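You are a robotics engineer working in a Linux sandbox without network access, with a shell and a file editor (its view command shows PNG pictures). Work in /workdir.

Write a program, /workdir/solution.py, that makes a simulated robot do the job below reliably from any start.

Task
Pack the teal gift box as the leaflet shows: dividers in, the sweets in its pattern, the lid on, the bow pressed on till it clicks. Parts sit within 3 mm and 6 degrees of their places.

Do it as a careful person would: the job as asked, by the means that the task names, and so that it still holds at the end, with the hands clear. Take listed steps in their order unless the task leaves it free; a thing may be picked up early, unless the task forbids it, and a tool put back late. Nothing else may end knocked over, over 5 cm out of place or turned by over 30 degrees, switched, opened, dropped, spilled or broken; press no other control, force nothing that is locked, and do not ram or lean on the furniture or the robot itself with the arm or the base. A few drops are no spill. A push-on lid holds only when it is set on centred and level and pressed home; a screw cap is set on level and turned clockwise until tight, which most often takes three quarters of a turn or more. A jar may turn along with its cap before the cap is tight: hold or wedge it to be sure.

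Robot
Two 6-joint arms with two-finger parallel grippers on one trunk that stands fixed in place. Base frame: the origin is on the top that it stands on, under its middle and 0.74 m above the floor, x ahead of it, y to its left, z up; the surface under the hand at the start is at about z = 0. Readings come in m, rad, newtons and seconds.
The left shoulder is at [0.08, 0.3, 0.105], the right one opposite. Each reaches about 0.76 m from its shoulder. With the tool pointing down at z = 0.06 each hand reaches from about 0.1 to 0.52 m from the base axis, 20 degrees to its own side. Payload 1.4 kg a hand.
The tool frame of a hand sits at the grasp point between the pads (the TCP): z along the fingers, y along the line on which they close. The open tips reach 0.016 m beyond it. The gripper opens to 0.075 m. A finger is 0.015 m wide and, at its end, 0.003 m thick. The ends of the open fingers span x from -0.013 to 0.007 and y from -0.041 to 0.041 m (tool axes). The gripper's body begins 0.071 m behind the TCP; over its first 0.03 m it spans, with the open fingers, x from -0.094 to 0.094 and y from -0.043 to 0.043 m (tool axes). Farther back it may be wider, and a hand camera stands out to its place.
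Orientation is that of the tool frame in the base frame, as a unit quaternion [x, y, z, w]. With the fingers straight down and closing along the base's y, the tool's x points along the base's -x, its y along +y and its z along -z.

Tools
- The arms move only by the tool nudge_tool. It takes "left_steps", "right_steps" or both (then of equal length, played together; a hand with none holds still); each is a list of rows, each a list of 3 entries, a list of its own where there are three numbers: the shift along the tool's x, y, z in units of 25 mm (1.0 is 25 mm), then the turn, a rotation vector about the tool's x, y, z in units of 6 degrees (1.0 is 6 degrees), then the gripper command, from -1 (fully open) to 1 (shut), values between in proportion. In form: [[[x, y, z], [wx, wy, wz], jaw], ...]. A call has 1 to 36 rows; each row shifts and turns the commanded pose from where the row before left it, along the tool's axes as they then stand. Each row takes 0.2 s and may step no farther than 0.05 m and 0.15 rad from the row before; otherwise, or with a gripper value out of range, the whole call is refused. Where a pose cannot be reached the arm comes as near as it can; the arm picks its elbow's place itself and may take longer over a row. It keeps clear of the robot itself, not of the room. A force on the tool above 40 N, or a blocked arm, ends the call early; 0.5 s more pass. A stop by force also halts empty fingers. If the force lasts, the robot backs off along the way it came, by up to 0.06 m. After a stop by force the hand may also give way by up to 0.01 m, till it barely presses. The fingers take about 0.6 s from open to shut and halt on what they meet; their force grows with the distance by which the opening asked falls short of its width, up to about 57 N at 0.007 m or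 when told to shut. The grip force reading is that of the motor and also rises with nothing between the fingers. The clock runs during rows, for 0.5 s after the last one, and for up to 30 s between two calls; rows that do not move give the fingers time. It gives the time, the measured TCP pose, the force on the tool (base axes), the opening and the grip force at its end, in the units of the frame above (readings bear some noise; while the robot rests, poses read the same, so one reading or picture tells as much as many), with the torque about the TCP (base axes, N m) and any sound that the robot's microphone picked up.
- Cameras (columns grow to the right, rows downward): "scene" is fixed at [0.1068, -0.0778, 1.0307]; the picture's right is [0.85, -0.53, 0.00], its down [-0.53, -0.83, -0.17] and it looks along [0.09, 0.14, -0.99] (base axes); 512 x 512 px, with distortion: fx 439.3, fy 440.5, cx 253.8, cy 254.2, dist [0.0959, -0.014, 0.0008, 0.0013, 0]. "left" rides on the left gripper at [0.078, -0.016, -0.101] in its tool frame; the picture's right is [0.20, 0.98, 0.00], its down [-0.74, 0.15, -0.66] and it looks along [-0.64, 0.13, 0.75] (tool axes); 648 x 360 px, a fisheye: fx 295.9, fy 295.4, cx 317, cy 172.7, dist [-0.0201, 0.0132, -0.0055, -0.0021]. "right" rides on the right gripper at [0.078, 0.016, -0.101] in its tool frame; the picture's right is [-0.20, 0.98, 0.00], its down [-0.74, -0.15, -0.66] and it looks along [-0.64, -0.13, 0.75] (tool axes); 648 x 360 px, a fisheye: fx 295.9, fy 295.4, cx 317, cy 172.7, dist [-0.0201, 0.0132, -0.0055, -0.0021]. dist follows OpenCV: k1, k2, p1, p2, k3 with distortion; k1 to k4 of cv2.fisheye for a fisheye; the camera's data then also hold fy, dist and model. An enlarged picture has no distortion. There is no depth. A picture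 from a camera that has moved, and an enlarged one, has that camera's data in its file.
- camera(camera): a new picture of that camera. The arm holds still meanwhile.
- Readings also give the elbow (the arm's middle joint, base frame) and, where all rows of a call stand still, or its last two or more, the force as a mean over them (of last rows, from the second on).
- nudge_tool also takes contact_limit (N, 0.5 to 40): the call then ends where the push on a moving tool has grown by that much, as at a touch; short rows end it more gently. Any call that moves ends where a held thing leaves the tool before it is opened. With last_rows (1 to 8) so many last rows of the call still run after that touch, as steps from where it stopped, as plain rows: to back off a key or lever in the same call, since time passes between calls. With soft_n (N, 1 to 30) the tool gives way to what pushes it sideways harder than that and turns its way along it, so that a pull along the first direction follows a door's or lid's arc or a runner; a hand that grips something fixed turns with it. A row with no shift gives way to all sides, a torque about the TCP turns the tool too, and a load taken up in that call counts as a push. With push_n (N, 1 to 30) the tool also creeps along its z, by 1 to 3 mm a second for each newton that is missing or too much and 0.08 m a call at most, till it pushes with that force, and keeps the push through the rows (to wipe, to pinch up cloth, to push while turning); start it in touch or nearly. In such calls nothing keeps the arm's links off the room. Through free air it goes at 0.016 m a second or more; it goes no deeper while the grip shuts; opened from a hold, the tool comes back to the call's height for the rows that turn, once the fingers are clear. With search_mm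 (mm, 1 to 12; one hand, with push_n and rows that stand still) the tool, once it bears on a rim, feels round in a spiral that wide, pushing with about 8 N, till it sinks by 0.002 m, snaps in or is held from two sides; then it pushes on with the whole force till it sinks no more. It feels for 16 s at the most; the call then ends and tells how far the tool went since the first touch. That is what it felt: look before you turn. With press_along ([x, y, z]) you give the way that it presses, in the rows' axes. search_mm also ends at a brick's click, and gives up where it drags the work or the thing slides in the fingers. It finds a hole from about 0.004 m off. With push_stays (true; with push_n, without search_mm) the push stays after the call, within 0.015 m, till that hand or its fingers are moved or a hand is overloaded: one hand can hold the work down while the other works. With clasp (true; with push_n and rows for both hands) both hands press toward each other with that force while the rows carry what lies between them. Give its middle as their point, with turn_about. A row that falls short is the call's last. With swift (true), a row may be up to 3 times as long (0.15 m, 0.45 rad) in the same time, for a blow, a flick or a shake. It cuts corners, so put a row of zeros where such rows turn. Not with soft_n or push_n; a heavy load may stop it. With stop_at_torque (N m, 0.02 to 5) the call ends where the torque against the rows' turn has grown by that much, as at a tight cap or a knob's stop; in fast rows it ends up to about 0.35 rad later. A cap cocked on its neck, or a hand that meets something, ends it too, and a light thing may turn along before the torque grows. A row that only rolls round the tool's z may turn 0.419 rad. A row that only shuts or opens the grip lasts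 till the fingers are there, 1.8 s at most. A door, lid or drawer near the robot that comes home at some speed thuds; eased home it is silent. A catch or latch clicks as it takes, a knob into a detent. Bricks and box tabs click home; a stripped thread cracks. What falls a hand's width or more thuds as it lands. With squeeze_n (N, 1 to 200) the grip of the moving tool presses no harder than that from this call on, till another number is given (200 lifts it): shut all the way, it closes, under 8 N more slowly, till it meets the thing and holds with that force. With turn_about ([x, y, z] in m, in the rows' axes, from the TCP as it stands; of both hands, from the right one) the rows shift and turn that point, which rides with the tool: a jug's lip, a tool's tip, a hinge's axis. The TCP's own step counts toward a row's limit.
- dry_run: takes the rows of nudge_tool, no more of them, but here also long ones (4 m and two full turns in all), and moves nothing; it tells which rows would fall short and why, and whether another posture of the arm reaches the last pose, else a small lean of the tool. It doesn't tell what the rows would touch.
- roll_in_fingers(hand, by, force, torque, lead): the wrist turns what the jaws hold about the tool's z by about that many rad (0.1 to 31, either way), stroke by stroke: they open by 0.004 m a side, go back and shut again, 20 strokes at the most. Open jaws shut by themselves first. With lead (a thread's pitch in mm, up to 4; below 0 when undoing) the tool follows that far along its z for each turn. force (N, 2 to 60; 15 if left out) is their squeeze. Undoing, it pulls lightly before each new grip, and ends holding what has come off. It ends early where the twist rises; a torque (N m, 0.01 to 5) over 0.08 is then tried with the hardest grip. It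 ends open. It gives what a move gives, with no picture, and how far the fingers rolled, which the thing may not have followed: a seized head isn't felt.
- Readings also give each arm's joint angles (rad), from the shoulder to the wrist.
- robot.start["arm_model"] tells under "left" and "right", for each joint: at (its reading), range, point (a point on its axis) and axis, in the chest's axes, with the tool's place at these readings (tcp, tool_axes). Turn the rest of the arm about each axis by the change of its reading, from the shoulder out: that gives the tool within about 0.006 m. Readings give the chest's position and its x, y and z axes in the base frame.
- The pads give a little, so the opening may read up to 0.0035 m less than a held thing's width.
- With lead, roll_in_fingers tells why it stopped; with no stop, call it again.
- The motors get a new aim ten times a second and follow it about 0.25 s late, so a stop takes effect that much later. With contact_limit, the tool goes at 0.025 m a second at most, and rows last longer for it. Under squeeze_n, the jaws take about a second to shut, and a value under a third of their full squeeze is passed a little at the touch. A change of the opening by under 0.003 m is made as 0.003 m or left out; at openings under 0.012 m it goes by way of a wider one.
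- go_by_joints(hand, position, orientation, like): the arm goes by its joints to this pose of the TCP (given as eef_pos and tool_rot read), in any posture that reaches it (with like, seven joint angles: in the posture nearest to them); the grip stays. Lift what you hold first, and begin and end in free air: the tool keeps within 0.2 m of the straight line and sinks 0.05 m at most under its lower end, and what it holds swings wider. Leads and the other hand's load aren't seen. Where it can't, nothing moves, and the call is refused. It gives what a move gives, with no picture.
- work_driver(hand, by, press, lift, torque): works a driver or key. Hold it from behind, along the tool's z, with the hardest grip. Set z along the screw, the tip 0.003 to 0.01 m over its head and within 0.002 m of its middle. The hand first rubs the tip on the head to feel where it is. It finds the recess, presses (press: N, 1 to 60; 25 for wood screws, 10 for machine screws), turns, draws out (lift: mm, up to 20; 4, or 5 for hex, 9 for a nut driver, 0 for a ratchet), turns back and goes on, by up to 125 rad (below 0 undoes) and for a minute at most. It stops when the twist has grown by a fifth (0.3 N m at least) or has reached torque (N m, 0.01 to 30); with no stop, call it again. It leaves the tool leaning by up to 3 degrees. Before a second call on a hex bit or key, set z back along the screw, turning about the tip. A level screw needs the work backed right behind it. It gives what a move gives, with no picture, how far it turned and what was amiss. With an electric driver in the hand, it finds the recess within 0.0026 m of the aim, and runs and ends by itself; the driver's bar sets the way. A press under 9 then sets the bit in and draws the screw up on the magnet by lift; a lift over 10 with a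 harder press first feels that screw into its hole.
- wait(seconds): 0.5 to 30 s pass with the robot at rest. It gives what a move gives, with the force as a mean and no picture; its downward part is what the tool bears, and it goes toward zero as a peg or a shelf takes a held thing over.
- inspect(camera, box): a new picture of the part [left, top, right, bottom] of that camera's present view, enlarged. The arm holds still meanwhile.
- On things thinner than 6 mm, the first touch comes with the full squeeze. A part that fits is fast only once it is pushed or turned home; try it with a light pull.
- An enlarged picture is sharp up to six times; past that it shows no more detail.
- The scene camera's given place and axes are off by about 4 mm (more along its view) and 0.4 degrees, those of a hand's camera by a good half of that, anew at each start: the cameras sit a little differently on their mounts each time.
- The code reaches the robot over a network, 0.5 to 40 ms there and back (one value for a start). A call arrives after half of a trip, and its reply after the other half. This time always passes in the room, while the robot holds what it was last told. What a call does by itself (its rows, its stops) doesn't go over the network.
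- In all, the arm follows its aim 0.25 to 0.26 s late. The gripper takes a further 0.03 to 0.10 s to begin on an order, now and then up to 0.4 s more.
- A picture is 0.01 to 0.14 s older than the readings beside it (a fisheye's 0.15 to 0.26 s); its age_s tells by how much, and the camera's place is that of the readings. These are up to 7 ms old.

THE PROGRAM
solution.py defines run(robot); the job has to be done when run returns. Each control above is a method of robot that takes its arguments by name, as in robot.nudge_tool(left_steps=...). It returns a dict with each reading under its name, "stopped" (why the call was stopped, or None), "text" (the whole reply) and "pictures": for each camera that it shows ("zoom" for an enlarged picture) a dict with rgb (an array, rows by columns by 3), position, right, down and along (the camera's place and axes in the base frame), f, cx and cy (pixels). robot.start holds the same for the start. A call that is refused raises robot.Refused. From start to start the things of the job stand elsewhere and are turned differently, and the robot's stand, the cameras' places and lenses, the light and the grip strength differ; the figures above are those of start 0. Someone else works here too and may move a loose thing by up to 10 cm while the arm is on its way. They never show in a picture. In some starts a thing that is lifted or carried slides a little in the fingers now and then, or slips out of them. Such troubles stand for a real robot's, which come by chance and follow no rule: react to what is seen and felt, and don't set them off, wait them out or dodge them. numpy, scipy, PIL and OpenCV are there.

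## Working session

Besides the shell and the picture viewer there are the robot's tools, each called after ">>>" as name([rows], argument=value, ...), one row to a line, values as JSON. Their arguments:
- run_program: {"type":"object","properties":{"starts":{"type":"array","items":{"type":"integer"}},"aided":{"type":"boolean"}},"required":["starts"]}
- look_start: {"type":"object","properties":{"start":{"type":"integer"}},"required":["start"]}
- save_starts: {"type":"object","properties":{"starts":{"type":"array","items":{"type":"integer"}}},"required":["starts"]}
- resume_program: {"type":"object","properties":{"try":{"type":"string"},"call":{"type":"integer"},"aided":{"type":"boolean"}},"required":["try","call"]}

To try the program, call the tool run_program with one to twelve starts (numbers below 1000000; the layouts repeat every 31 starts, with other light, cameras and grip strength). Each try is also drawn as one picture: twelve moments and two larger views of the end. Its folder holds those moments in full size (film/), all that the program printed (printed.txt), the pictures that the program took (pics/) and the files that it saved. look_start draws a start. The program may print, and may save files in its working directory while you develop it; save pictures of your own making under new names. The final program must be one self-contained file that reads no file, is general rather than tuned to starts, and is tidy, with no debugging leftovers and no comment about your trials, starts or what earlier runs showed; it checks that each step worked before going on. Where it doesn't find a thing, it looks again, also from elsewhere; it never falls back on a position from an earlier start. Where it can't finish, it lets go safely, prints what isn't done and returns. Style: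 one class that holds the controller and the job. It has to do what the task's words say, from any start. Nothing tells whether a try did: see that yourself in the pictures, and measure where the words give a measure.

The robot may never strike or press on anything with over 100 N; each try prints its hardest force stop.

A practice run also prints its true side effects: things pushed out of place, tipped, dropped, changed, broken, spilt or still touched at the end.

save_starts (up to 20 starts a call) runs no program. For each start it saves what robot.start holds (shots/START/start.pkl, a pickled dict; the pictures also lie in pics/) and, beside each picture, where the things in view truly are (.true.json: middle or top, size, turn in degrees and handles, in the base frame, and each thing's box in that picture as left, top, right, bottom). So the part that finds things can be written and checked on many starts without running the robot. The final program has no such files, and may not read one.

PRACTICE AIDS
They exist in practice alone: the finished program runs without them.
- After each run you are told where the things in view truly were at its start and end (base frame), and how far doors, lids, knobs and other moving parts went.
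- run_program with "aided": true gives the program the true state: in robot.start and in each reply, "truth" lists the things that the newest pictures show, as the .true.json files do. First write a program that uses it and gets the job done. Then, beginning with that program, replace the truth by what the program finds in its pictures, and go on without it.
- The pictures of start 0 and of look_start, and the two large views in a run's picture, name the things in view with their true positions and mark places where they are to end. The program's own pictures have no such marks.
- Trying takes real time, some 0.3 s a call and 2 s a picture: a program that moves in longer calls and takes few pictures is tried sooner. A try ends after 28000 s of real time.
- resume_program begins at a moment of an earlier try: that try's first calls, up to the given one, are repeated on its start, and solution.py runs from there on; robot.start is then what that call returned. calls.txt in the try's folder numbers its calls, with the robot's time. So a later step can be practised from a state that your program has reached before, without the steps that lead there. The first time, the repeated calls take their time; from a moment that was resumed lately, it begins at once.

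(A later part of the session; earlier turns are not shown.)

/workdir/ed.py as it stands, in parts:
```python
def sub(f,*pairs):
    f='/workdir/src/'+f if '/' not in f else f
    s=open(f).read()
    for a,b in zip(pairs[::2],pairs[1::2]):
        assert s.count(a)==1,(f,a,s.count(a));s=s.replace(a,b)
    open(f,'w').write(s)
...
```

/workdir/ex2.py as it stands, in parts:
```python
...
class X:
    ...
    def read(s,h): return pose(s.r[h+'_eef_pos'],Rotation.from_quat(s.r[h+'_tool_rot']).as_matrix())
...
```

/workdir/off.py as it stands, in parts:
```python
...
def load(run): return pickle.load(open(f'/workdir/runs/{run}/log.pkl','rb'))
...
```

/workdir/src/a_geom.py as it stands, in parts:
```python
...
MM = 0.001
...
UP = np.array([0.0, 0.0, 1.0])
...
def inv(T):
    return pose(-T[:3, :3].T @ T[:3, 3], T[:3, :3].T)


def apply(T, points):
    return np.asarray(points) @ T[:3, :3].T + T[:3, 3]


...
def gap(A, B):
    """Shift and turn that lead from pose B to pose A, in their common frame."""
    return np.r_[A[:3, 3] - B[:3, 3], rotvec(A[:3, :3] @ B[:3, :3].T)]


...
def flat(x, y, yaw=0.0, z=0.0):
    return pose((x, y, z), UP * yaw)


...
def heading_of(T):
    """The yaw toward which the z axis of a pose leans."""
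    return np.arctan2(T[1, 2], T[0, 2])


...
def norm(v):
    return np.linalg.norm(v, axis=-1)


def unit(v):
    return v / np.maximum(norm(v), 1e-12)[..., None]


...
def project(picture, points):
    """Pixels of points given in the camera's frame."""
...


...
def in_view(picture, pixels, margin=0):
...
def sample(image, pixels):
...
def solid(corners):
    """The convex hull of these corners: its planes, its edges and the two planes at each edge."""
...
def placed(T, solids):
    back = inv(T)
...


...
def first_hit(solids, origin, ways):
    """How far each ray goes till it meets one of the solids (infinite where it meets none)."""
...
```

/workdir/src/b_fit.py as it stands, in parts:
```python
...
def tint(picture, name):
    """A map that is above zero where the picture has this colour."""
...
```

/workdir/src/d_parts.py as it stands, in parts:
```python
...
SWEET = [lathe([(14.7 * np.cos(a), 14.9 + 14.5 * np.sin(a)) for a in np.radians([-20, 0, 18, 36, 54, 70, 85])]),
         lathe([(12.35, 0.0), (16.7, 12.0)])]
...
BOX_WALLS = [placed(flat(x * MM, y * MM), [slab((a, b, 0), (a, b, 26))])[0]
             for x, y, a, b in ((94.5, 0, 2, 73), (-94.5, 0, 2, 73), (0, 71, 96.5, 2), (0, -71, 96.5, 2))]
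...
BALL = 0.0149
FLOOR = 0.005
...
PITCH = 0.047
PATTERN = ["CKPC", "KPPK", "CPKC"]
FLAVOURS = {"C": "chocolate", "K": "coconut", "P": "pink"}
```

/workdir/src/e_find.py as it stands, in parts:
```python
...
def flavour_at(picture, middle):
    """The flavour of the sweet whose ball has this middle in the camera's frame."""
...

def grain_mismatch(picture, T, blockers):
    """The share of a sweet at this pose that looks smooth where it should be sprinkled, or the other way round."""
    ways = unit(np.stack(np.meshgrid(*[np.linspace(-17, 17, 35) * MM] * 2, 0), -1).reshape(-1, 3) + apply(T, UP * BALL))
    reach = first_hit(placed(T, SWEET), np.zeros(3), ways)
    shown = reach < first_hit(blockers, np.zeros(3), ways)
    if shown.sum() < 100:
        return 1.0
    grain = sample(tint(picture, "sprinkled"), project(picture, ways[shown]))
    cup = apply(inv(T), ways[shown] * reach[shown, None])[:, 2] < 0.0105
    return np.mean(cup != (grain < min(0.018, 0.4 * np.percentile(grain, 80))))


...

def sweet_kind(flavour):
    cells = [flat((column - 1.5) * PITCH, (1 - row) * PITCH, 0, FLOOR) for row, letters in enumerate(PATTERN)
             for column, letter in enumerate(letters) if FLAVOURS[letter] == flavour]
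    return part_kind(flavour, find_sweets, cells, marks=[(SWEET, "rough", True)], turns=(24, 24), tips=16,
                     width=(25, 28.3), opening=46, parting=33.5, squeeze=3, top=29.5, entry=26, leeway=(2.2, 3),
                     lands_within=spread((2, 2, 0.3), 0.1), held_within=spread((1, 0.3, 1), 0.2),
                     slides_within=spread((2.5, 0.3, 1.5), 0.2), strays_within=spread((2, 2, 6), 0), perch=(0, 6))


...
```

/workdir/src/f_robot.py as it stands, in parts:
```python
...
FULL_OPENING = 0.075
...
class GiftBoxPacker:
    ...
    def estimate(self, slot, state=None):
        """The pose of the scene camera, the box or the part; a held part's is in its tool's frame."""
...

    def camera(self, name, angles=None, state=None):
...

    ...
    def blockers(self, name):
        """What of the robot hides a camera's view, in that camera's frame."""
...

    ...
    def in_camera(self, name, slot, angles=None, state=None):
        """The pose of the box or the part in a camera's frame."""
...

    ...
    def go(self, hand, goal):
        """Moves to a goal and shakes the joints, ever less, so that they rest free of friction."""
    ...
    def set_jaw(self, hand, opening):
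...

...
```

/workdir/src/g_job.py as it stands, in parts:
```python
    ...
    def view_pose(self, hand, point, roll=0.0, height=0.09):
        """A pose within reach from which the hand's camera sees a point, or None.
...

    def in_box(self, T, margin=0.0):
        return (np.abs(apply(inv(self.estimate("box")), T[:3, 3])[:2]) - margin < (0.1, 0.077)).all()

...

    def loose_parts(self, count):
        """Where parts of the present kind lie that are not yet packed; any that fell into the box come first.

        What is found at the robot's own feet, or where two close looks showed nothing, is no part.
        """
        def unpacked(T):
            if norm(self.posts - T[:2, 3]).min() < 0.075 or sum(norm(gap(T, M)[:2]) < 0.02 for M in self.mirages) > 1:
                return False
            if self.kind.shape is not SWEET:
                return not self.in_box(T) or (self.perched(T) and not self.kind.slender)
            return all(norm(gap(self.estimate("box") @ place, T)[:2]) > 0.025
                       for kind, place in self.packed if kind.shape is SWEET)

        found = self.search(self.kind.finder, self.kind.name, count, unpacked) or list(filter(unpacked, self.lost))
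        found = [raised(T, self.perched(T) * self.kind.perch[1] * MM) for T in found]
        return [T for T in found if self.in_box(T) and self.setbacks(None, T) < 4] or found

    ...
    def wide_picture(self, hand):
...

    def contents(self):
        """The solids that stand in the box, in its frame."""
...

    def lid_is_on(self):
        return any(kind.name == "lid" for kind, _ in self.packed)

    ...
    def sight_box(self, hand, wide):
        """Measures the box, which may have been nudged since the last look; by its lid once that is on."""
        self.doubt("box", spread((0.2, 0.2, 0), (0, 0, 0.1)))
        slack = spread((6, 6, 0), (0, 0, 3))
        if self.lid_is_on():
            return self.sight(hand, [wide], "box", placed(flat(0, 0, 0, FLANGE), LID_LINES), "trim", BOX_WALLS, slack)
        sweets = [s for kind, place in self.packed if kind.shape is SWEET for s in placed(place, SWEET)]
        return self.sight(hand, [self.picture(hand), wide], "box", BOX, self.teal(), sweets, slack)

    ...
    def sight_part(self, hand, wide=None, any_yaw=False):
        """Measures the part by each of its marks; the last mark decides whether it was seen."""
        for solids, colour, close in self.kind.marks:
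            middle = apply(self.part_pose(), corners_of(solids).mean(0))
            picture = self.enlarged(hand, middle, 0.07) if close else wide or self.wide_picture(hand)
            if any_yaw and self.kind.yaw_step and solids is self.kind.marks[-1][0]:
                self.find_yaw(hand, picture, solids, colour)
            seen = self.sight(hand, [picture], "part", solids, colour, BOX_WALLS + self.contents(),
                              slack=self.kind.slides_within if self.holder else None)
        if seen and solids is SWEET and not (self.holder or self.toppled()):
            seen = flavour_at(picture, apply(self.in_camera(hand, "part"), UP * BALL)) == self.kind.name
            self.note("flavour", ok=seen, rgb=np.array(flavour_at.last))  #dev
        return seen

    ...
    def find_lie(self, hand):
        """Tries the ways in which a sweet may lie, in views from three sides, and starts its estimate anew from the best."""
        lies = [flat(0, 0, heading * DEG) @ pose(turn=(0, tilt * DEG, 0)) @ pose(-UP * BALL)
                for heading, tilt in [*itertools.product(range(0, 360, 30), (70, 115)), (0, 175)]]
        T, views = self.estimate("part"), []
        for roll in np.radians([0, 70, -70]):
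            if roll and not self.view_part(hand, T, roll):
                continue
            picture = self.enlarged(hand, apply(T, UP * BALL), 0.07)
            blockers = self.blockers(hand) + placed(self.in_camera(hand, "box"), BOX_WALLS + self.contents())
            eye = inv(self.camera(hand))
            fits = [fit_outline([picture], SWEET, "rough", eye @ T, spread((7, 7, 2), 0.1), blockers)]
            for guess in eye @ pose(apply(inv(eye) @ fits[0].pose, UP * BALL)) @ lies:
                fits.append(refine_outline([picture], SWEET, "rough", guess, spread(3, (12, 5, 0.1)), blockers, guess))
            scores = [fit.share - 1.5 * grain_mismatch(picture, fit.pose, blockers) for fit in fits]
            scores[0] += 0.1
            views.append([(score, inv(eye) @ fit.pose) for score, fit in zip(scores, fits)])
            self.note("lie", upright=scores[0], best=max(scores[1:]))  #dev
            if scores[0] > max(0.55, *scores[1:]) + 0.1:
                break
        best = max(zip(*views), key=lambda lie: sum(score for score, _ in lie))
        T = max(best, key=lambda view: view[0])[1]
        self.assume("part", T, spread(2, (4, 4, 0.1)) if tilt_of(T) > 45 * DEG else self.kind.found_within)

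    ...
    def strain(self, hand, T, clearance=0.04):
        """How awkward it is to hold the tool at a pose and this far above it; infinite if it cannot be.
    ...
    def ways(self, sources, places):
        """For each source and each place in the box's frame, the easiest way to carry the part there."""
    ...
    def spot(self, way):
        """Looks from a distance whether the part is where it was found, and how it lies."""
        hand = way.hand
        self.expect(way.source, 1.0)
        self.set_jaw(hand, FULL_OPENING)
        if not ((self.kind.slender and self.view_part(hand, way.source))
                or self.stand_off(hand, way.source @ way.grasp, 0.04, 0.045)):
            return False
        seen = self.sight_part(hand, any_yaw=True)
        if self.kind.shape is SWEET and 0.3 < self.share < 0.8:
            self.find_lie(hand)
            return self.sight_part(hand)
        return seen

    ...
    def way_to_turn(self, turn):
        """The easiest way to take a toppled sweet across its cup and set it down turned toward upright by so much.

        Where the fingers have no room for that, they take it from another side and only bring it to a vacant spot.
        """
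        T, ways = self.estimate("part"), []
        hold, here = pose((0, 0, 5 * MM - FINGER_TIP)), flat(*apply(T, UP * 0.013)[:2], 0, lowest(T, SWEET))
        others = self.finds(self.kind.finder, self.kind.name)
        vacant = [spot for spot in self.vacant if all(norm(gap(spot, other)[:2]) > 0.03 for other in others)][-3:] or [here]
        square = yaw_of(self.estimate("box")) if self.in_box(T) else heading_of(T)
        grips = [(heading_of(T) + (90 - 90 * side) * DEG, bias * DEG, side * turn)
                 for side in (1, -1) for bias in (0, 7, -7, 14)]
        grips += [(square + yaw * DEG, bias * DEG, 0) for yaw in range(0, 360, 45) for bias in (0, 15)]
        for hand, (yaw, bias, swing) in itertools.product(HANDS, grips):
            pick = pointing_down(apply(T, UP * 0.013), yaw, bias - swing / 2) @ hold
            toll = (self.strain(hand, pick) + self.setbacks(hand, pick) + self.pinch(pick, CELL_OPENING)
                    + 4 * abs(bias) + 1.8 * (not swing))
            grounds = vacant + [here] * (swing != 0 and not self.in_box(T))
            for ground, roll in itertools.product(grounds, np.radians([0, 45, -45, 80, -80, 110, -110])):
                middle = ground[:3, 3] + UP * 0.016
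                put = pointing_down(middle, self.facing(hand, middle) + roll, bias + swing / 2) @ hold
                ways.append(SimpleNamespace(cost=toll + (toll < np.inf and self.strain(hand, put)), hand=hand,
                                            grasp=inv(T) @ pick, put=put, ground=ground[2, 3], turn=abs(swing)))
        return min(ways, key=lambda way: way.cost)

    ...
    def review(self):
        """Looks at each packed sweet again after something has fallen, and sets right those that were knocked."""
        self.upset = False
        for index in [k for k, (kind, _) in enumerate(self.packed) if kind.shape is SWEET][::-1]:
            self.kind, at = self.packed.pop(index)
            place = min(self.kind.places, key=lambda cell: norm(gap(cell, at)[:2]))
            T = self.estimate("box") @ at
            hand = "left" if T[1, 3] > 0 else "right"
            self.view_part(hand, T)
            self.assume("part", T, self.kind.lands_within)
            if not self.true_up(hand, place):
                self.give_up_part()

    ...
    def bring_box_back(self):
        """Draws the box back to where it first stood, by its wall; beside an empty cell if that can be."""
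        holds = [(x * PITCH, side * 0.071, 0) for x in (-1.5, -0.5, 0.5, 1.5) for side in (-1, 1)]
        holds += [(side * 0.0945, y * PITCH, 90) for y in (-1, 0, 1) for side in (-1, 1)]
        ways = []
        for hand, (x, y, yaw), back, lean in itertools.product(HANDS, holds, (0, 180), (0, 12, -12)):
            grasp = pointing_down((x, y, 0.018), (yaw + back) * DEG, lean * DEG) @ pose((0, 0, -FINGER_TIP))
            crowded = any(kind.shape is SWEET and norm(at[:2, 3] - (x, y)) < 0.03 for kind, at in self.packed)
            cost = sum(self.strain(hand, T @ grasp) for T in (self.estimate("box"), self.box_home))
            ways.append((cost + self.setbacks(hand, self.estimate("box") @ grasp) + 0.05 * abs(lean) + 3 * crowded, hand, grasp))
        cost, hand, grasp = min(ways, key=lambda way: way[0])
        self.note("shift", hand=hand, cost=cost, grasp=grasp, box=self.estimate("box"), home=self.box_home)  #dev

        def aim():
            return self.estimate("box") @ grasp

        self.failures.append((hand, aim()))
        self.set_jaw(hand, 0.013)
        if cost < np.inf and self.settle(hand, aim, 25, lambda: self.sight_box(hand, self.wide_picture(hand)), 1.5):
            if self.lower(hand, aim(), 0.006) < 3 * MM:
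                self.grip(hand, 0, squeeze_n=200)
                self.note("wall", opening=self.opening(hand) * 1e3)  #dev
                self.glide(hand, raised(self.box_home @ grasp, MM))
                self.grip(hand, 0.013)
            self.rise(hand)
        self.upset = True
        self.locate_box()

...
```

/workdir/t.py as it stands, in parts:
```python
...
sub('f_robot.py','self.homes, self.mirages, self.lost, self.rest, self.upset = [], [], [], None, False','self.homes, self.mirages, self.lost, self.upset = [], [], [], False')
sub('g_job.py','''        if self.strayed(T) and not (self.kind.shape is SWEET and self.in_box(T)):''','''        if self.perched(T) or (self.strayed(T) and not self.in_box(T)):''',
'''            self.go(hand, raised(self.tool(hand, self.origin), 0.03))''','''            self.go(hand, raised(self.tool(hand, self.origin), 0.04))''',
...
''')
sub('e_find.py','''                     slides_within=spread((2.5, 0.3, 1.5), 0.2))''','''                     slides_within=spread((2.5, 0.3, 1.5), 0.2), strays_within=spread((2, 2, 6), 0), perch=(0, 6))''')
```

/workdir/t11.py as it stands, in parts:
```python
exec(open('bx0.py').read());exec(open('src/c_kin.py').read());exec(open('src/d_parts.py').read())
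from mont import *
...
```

View /workdir/v/a.jpg

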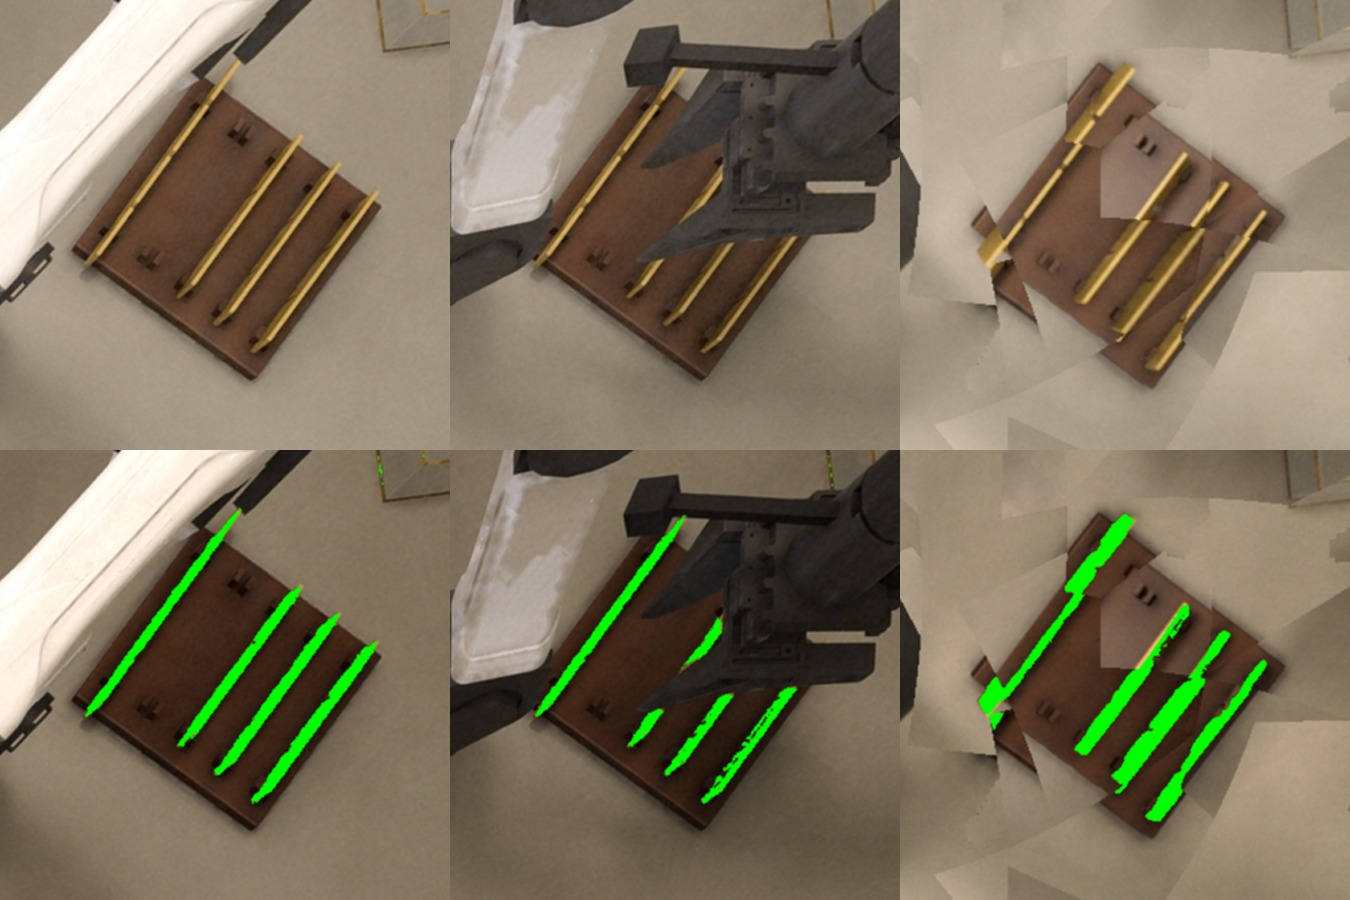

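```bash
cd /workdir && cat > p2.py <<'E'
from ed import *
sub('e_find.py','''def grain_mismatch(''','''def cell_is_filled(picture, cell, blockers):
    """Whether the cell at this pose in the camera's frame shows other colours than the box's; None if it is hidden."""
    spots = apply(cell, np.stack(np.meshgrid(*[np.linspace(-8, 8, 9) * MM] * 2, 0.017), -1).reshape(-1, 3))
    pixels = project(picture, spots)
    shown = in_view(picture, pixels, 2) & (first_hit(blockers, np.zeros(3), unit(spots)) > norm(spots))
    if shown.mean() < 0.6:
        return None
    teal, gold = (sample(tint(picture, colour), pixels[shown]) for colour in ("teal", "gold"))
    cell_is_filled.last = np.mean((teal < -0.12) & (gold < -0.02))  #dev
    return np.mean((teal < -0.12) & (gold < -0.02)) > 0.4


def grain_mismatch(''',
'''def sweet_kind(flavour):
    cells = [flat((column - 1.5) * PITCH, (1 - row) * PITCH, 0, FLOOR) for row, letters in enumerate(PATTERN)
             for column, letter in enumerate(letters) if FLAVOURS[letter] == flavour]
''','''def sweet_kind(flavour):
    cells = [cell for cell, letter in zip(CELLS, "".join(PATTERN)) if FLAVOURS[letter] == flavour]
''')
sub('d_parts.py','''PATTERN =''','''CELLS = [flat((column - 1.5) * PITCH, (1 - row) * PITCH, 0, FLOOR) for row in range(3) for column in range(4)]
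PATTERN =''')
sub('g_job.py','''            seen = flavour_at(picture, apply(self.in_camera(hand, "part"), UP * BALL)) == self.kind.name
            self.note("flavour", ok=seen, rgb=np.array(flavour_at.last))  #dev
''','''            T = self.in_camera(hand, "part")
            seen = (flavour_at(picture, apply(T, UP * BALL)) == self.kind.name
                    and grain_mismatch(picture, T, self.in_the_way(hand)) < 0.25)
            self.note("flavour", ok=seen, rgb=np.array(flavour_at.last), m=grain_mismatch(picture, T, self.in_the_way(hand)))  #dev
''','''            blockers = self.blockers(hand) + placed(self.in_camera(hand, "box"), BOX_WALLS + self.contents())
            eye = inv(self.camera(hand))
''','''            eye, blockers = inv(self.camera(hand)), self.in_the_way(hand)
''','''    def lid_is_on(self):''','''    def in_the_way(self, hand):
        """What may hide a sweet from a hand's camera, in that camera's frame."""
        return self.blockers(hand) + placed(self.in_camera(hand, "box"), BOX_WALLS + self.contents())

    def lid_is_on(self):''',
'''        if self.kind.shape is SWEET and 0.3 < self.share < 0.8:
''','''        if self.kind.shape is SWEET and (self.share < 0.8 or not seen) and (self.share > 0.3 or self.in_box(way.source)):
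''',
'''    def loose_parts(self, count):''','''    def strays_in_cells(self):
        """The poses of the cells that hold a sweet which was not packed there, from a few looks into the box."""
        cells = [cell for cell in CELLS if all(norm(gap(cell, at)[:2]) > 0.02 for at in self.packed_sweets())]
        hand, filled = self.nearer_hand(self.estimate("box")), []
        self.set_jaw(hand, FULL_OPENING)
        for roll in np.radians([0, 60, -60]):
            if cells and self.go(hand, self.view_pose(hand, self.estimate("box")[:3, 3], roll, 0.11)):
                if self.sight_box(hand, self.wide_picture(hand)):
                    picture, box = self.picture(hand), self.in_camera(hand, "box")
                    answers = [cell_is_filled(picture, box @ cell, self.in_the_way(hand)) for cell in cells]
                    self.note("cells", share=[cell_is_filled(picture, box @ cell, self.in_the_way(hand)) is not None and int(100 * cell_is_filled.last) for cell in cells])  #dev
                    filled += [cell for cell, answer in zip(cells, answers) if answer]
                    cells = [cell for cell, answer in zip(cells, answers) if answer is None]
        return [self.estimate("box") @ cell for cell in filled]

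    def loose_parts(self, count):''',
'''            return all(norm(gap(self.estimate("box") @ place, T)[:2]) > 0.025
                       for kind, place in self.packed if kind.shape is SWEET)

''','''            return all(norm(gap(self.estimate("box") @ at, T)[:2]) > 0.025 for at in self.packed_sweets())

        strays = list(filter(unpacked, self.strays_in_cells())) if self.lost and self.kind.shape is SWEET else []
        if strays:
            return strays
''',
'''    def in_box(self''','''    def packed_sweets(self):
        return [at for kind, at in self.packed if kind.shape is SWEET]

    def nearer_hand(self, T):
        return "left" if T[1, 3] > 0 else "right"

    def in_box(self''',
'''[s for kind, place in self.packed if kind.shape is SWEET for s in placed(place, SWEET)]''','''[s for at in self.packed_sweets() for s in placed(at, SWEET)]''',
'''any(kind.shape is SWEET and norm(at[:2, 3] - (x, y)) < 0.03 for kind, at in self.packed)''','''any(norm(at[:2, 3] - (x, y)) < 0.03 for at in self.packed_sweets())''',
'''hand = "left" if T[1, 3] > 0 else "right"
            self.view''','''hand = self.nearer_hand(T)
            self.view''',
'for yaw in range(0, 360, 45) for bias in (0, 15)]','for yaw in range(0, 360, 45) for bias in (0, 15, -15)]',
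'''                ways.append(SimpleNamespace(cost=toll + (toll < np.inf and self.strain(hand, put)), hand=hand,
                                            grasp=inv(T) @ pick, put=put, ground=ground[2, 3], turn=abs(swing)))
''','''                askew = abs(np.sin(roll + heading_of(T) - yaw)) + self.random.uniform(0, 0.3)
                ways.append(SimpleNamespace(cost=toll + askew + (toll < np.inf and self.strain(hand, put)), hand=hand,
                                            grasp=inv(T) @ pick, put=put, ground=ground[2, 3], turn=abs(swing)))
''','''        Where the fingers have no room for that, they take it from another side and only bring it to a vacant spot.
''','''        Where the fingers have no room for that, they take it from another side and only bring it to a vacant spot.
        It is best laid down in line with the arm, which can then turn it further.
''')
E
python p2.py; python build.py; cat > t68.py <<'E'
exec(open('off.py').read())
import collections
for run in sorted(glob.glob('runs/03[034]_*')):
    run=run[5:];calls,notes,_=load(run);M=[]
    ids=['%03d_%s'%(i,c) for i,x in enumerate(calls) for c in sorted(x[2]['pictures'])]
    fs=sorted(glob.glob(f'/workdir/runs/{run}/pics/*.png'),key=lambda f:(int(f.split('/')[-1].split('_')[0]),f));F=dict(zip(ids,fs))
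    for (n,t,k),(n2,t2,k2) in zip(notes,notes[1:]):
        if t=='fit' and t2=='flavour' and k2['ok']:
            id=k['pictures'][-1];p=dict(calls[int(id.split('_')[0])][2]['pictures']['zoom']);p['rgb']=cv2.imread(F[id])[...,::-1].copy();p['cx']-=.5;p['cy']-=.5
            M.append((grain_mismatch(p,k['fit']['pose'],[solid(c) for c in k['blockers']]),n))
    print(run[4:],len(M),' '.join('%.2f@%d'%m for m in sorted(M)[::-1][:4]),flush=True)
E
python t68.py
```

```text
2021 lines
start106 50 0.70@626 0.50@653 0.06@359 0.06@448
start109 50 0.07@498 0.06@442 0.06@411 0.05@355
start110 11 0.06@211 0.06@209 0.03@287 0.02@257
start112 0 
start113 70 0.67@646 0.66@666 0.65@626 0.64@562
start114 0 
start105 55 0.31@566 0.11@622 0.10@632 0.09@634
start112 41 0.56@467 0.14@494 0.11@292 0.09@379
start114 47 0.57@925 0.56@929 0.54@957 0.37@625
start119 45 0.42@321 0.28@798 0.26@348 0.24@771
start120 46 0.07@357 0.07@544 0.07@243 0.07@359
start122 41 0.07@680 0.07@668 0.07@358 0.06@390
start149 45 0.09@280 0.08@507 0.07@475 0.07@434
start152 37 0.13@403 0.11@491 0.11@516 0.10@452
start151 62 0.64@289 0.52@895 0.51@961 0.48@375
start156 54 0.55@753 0.54@333 0.54@337 0.50@1243
start158 18 0.50@628 0.06@681 0.05@520 0.05@418
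start160 76 0.71@852 0.59@819 0.55@533 0.53@569
```

```bash
cd /workdir && ls && wc -l src/*.py && cat build.py
```

```text
A.npy
D.pkl
Ts.pkl
a1.txt
a2.txt
bowfit.pkl
boxfits.pkl
build.py
bx0.py
dev.py
e1.py
e10.py
e11.py
e12.py
e13.py
e14.py
e15.py
e16.py
e2.py
e3.py
e4.py
e5.py
e6.py
e7.py
e8.py
e9.py
ed.py
ev.py
ex2.py
exlib.py
items.pkl
kin.py
lay.py
lg.sh
m1.py
mont.py
odd.sh
odd2.sh
off.py
p1.py
p2.py
pics
runs
shots
sm.sh
solution.py
src
src_023
src_024
src_032
src_old
start0
t.py
t1.py
t10.py
t11.py
t12.py
t12b.py
t13.py
t14.py
t15.py
t16.py
t17.py
t18.py
t19.py
t2.py
t20.py
t21.py
t22.py
t23.py
t24.py
t25.py
t26.py
t27.py
t28.py
t29.py
t3.py
t30.py
t31.py
t32.py
t33.py
t34.py
t35.py
t36.py
t37.py
t38.py
t39.py
t4.py
t40.py
t41.py
t42.py
t43.py
t44.py
t45.py
t46.py
t47.py
t48.py
t49.py
t5.py
t50.py
t51.py
t52.py
t53.py
t54.py
t55.py
t56.py
t57.py
t58.py
t59.py
t6.py
t60.py
t61.py
t62.py
t63.py
t64.py
t65.py
t66.py
t67.py
t68.py
t7.py
t8.py
t9.py
tr.py
v
views.pkl
   246 src/a_geom.py
   212 src/b_fit.py
    60 src/c_kin.py
    79 src/d_parts.py
   214 src/e_find.py
   397 src/f_robot.py
   763 src/g_job.py
  1971 total
import sys,glob
src=''.join(open(f).read() for f in sorted(glob.glob('/workdir/src/*.py')))
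if sys.argv[1:]==['final']:
    src=''.join(l for l in src.splitlines(True) if '#dev' not in l)
else:
    src+=open('/workdir/dev.py').read()+''.join(open(f).read() for f in sys.argv[1:])
compile(src,'solution.py','exec');open('/workdir/solution.py','w').write(src);print(len(src.splitlines()),'lines')
```

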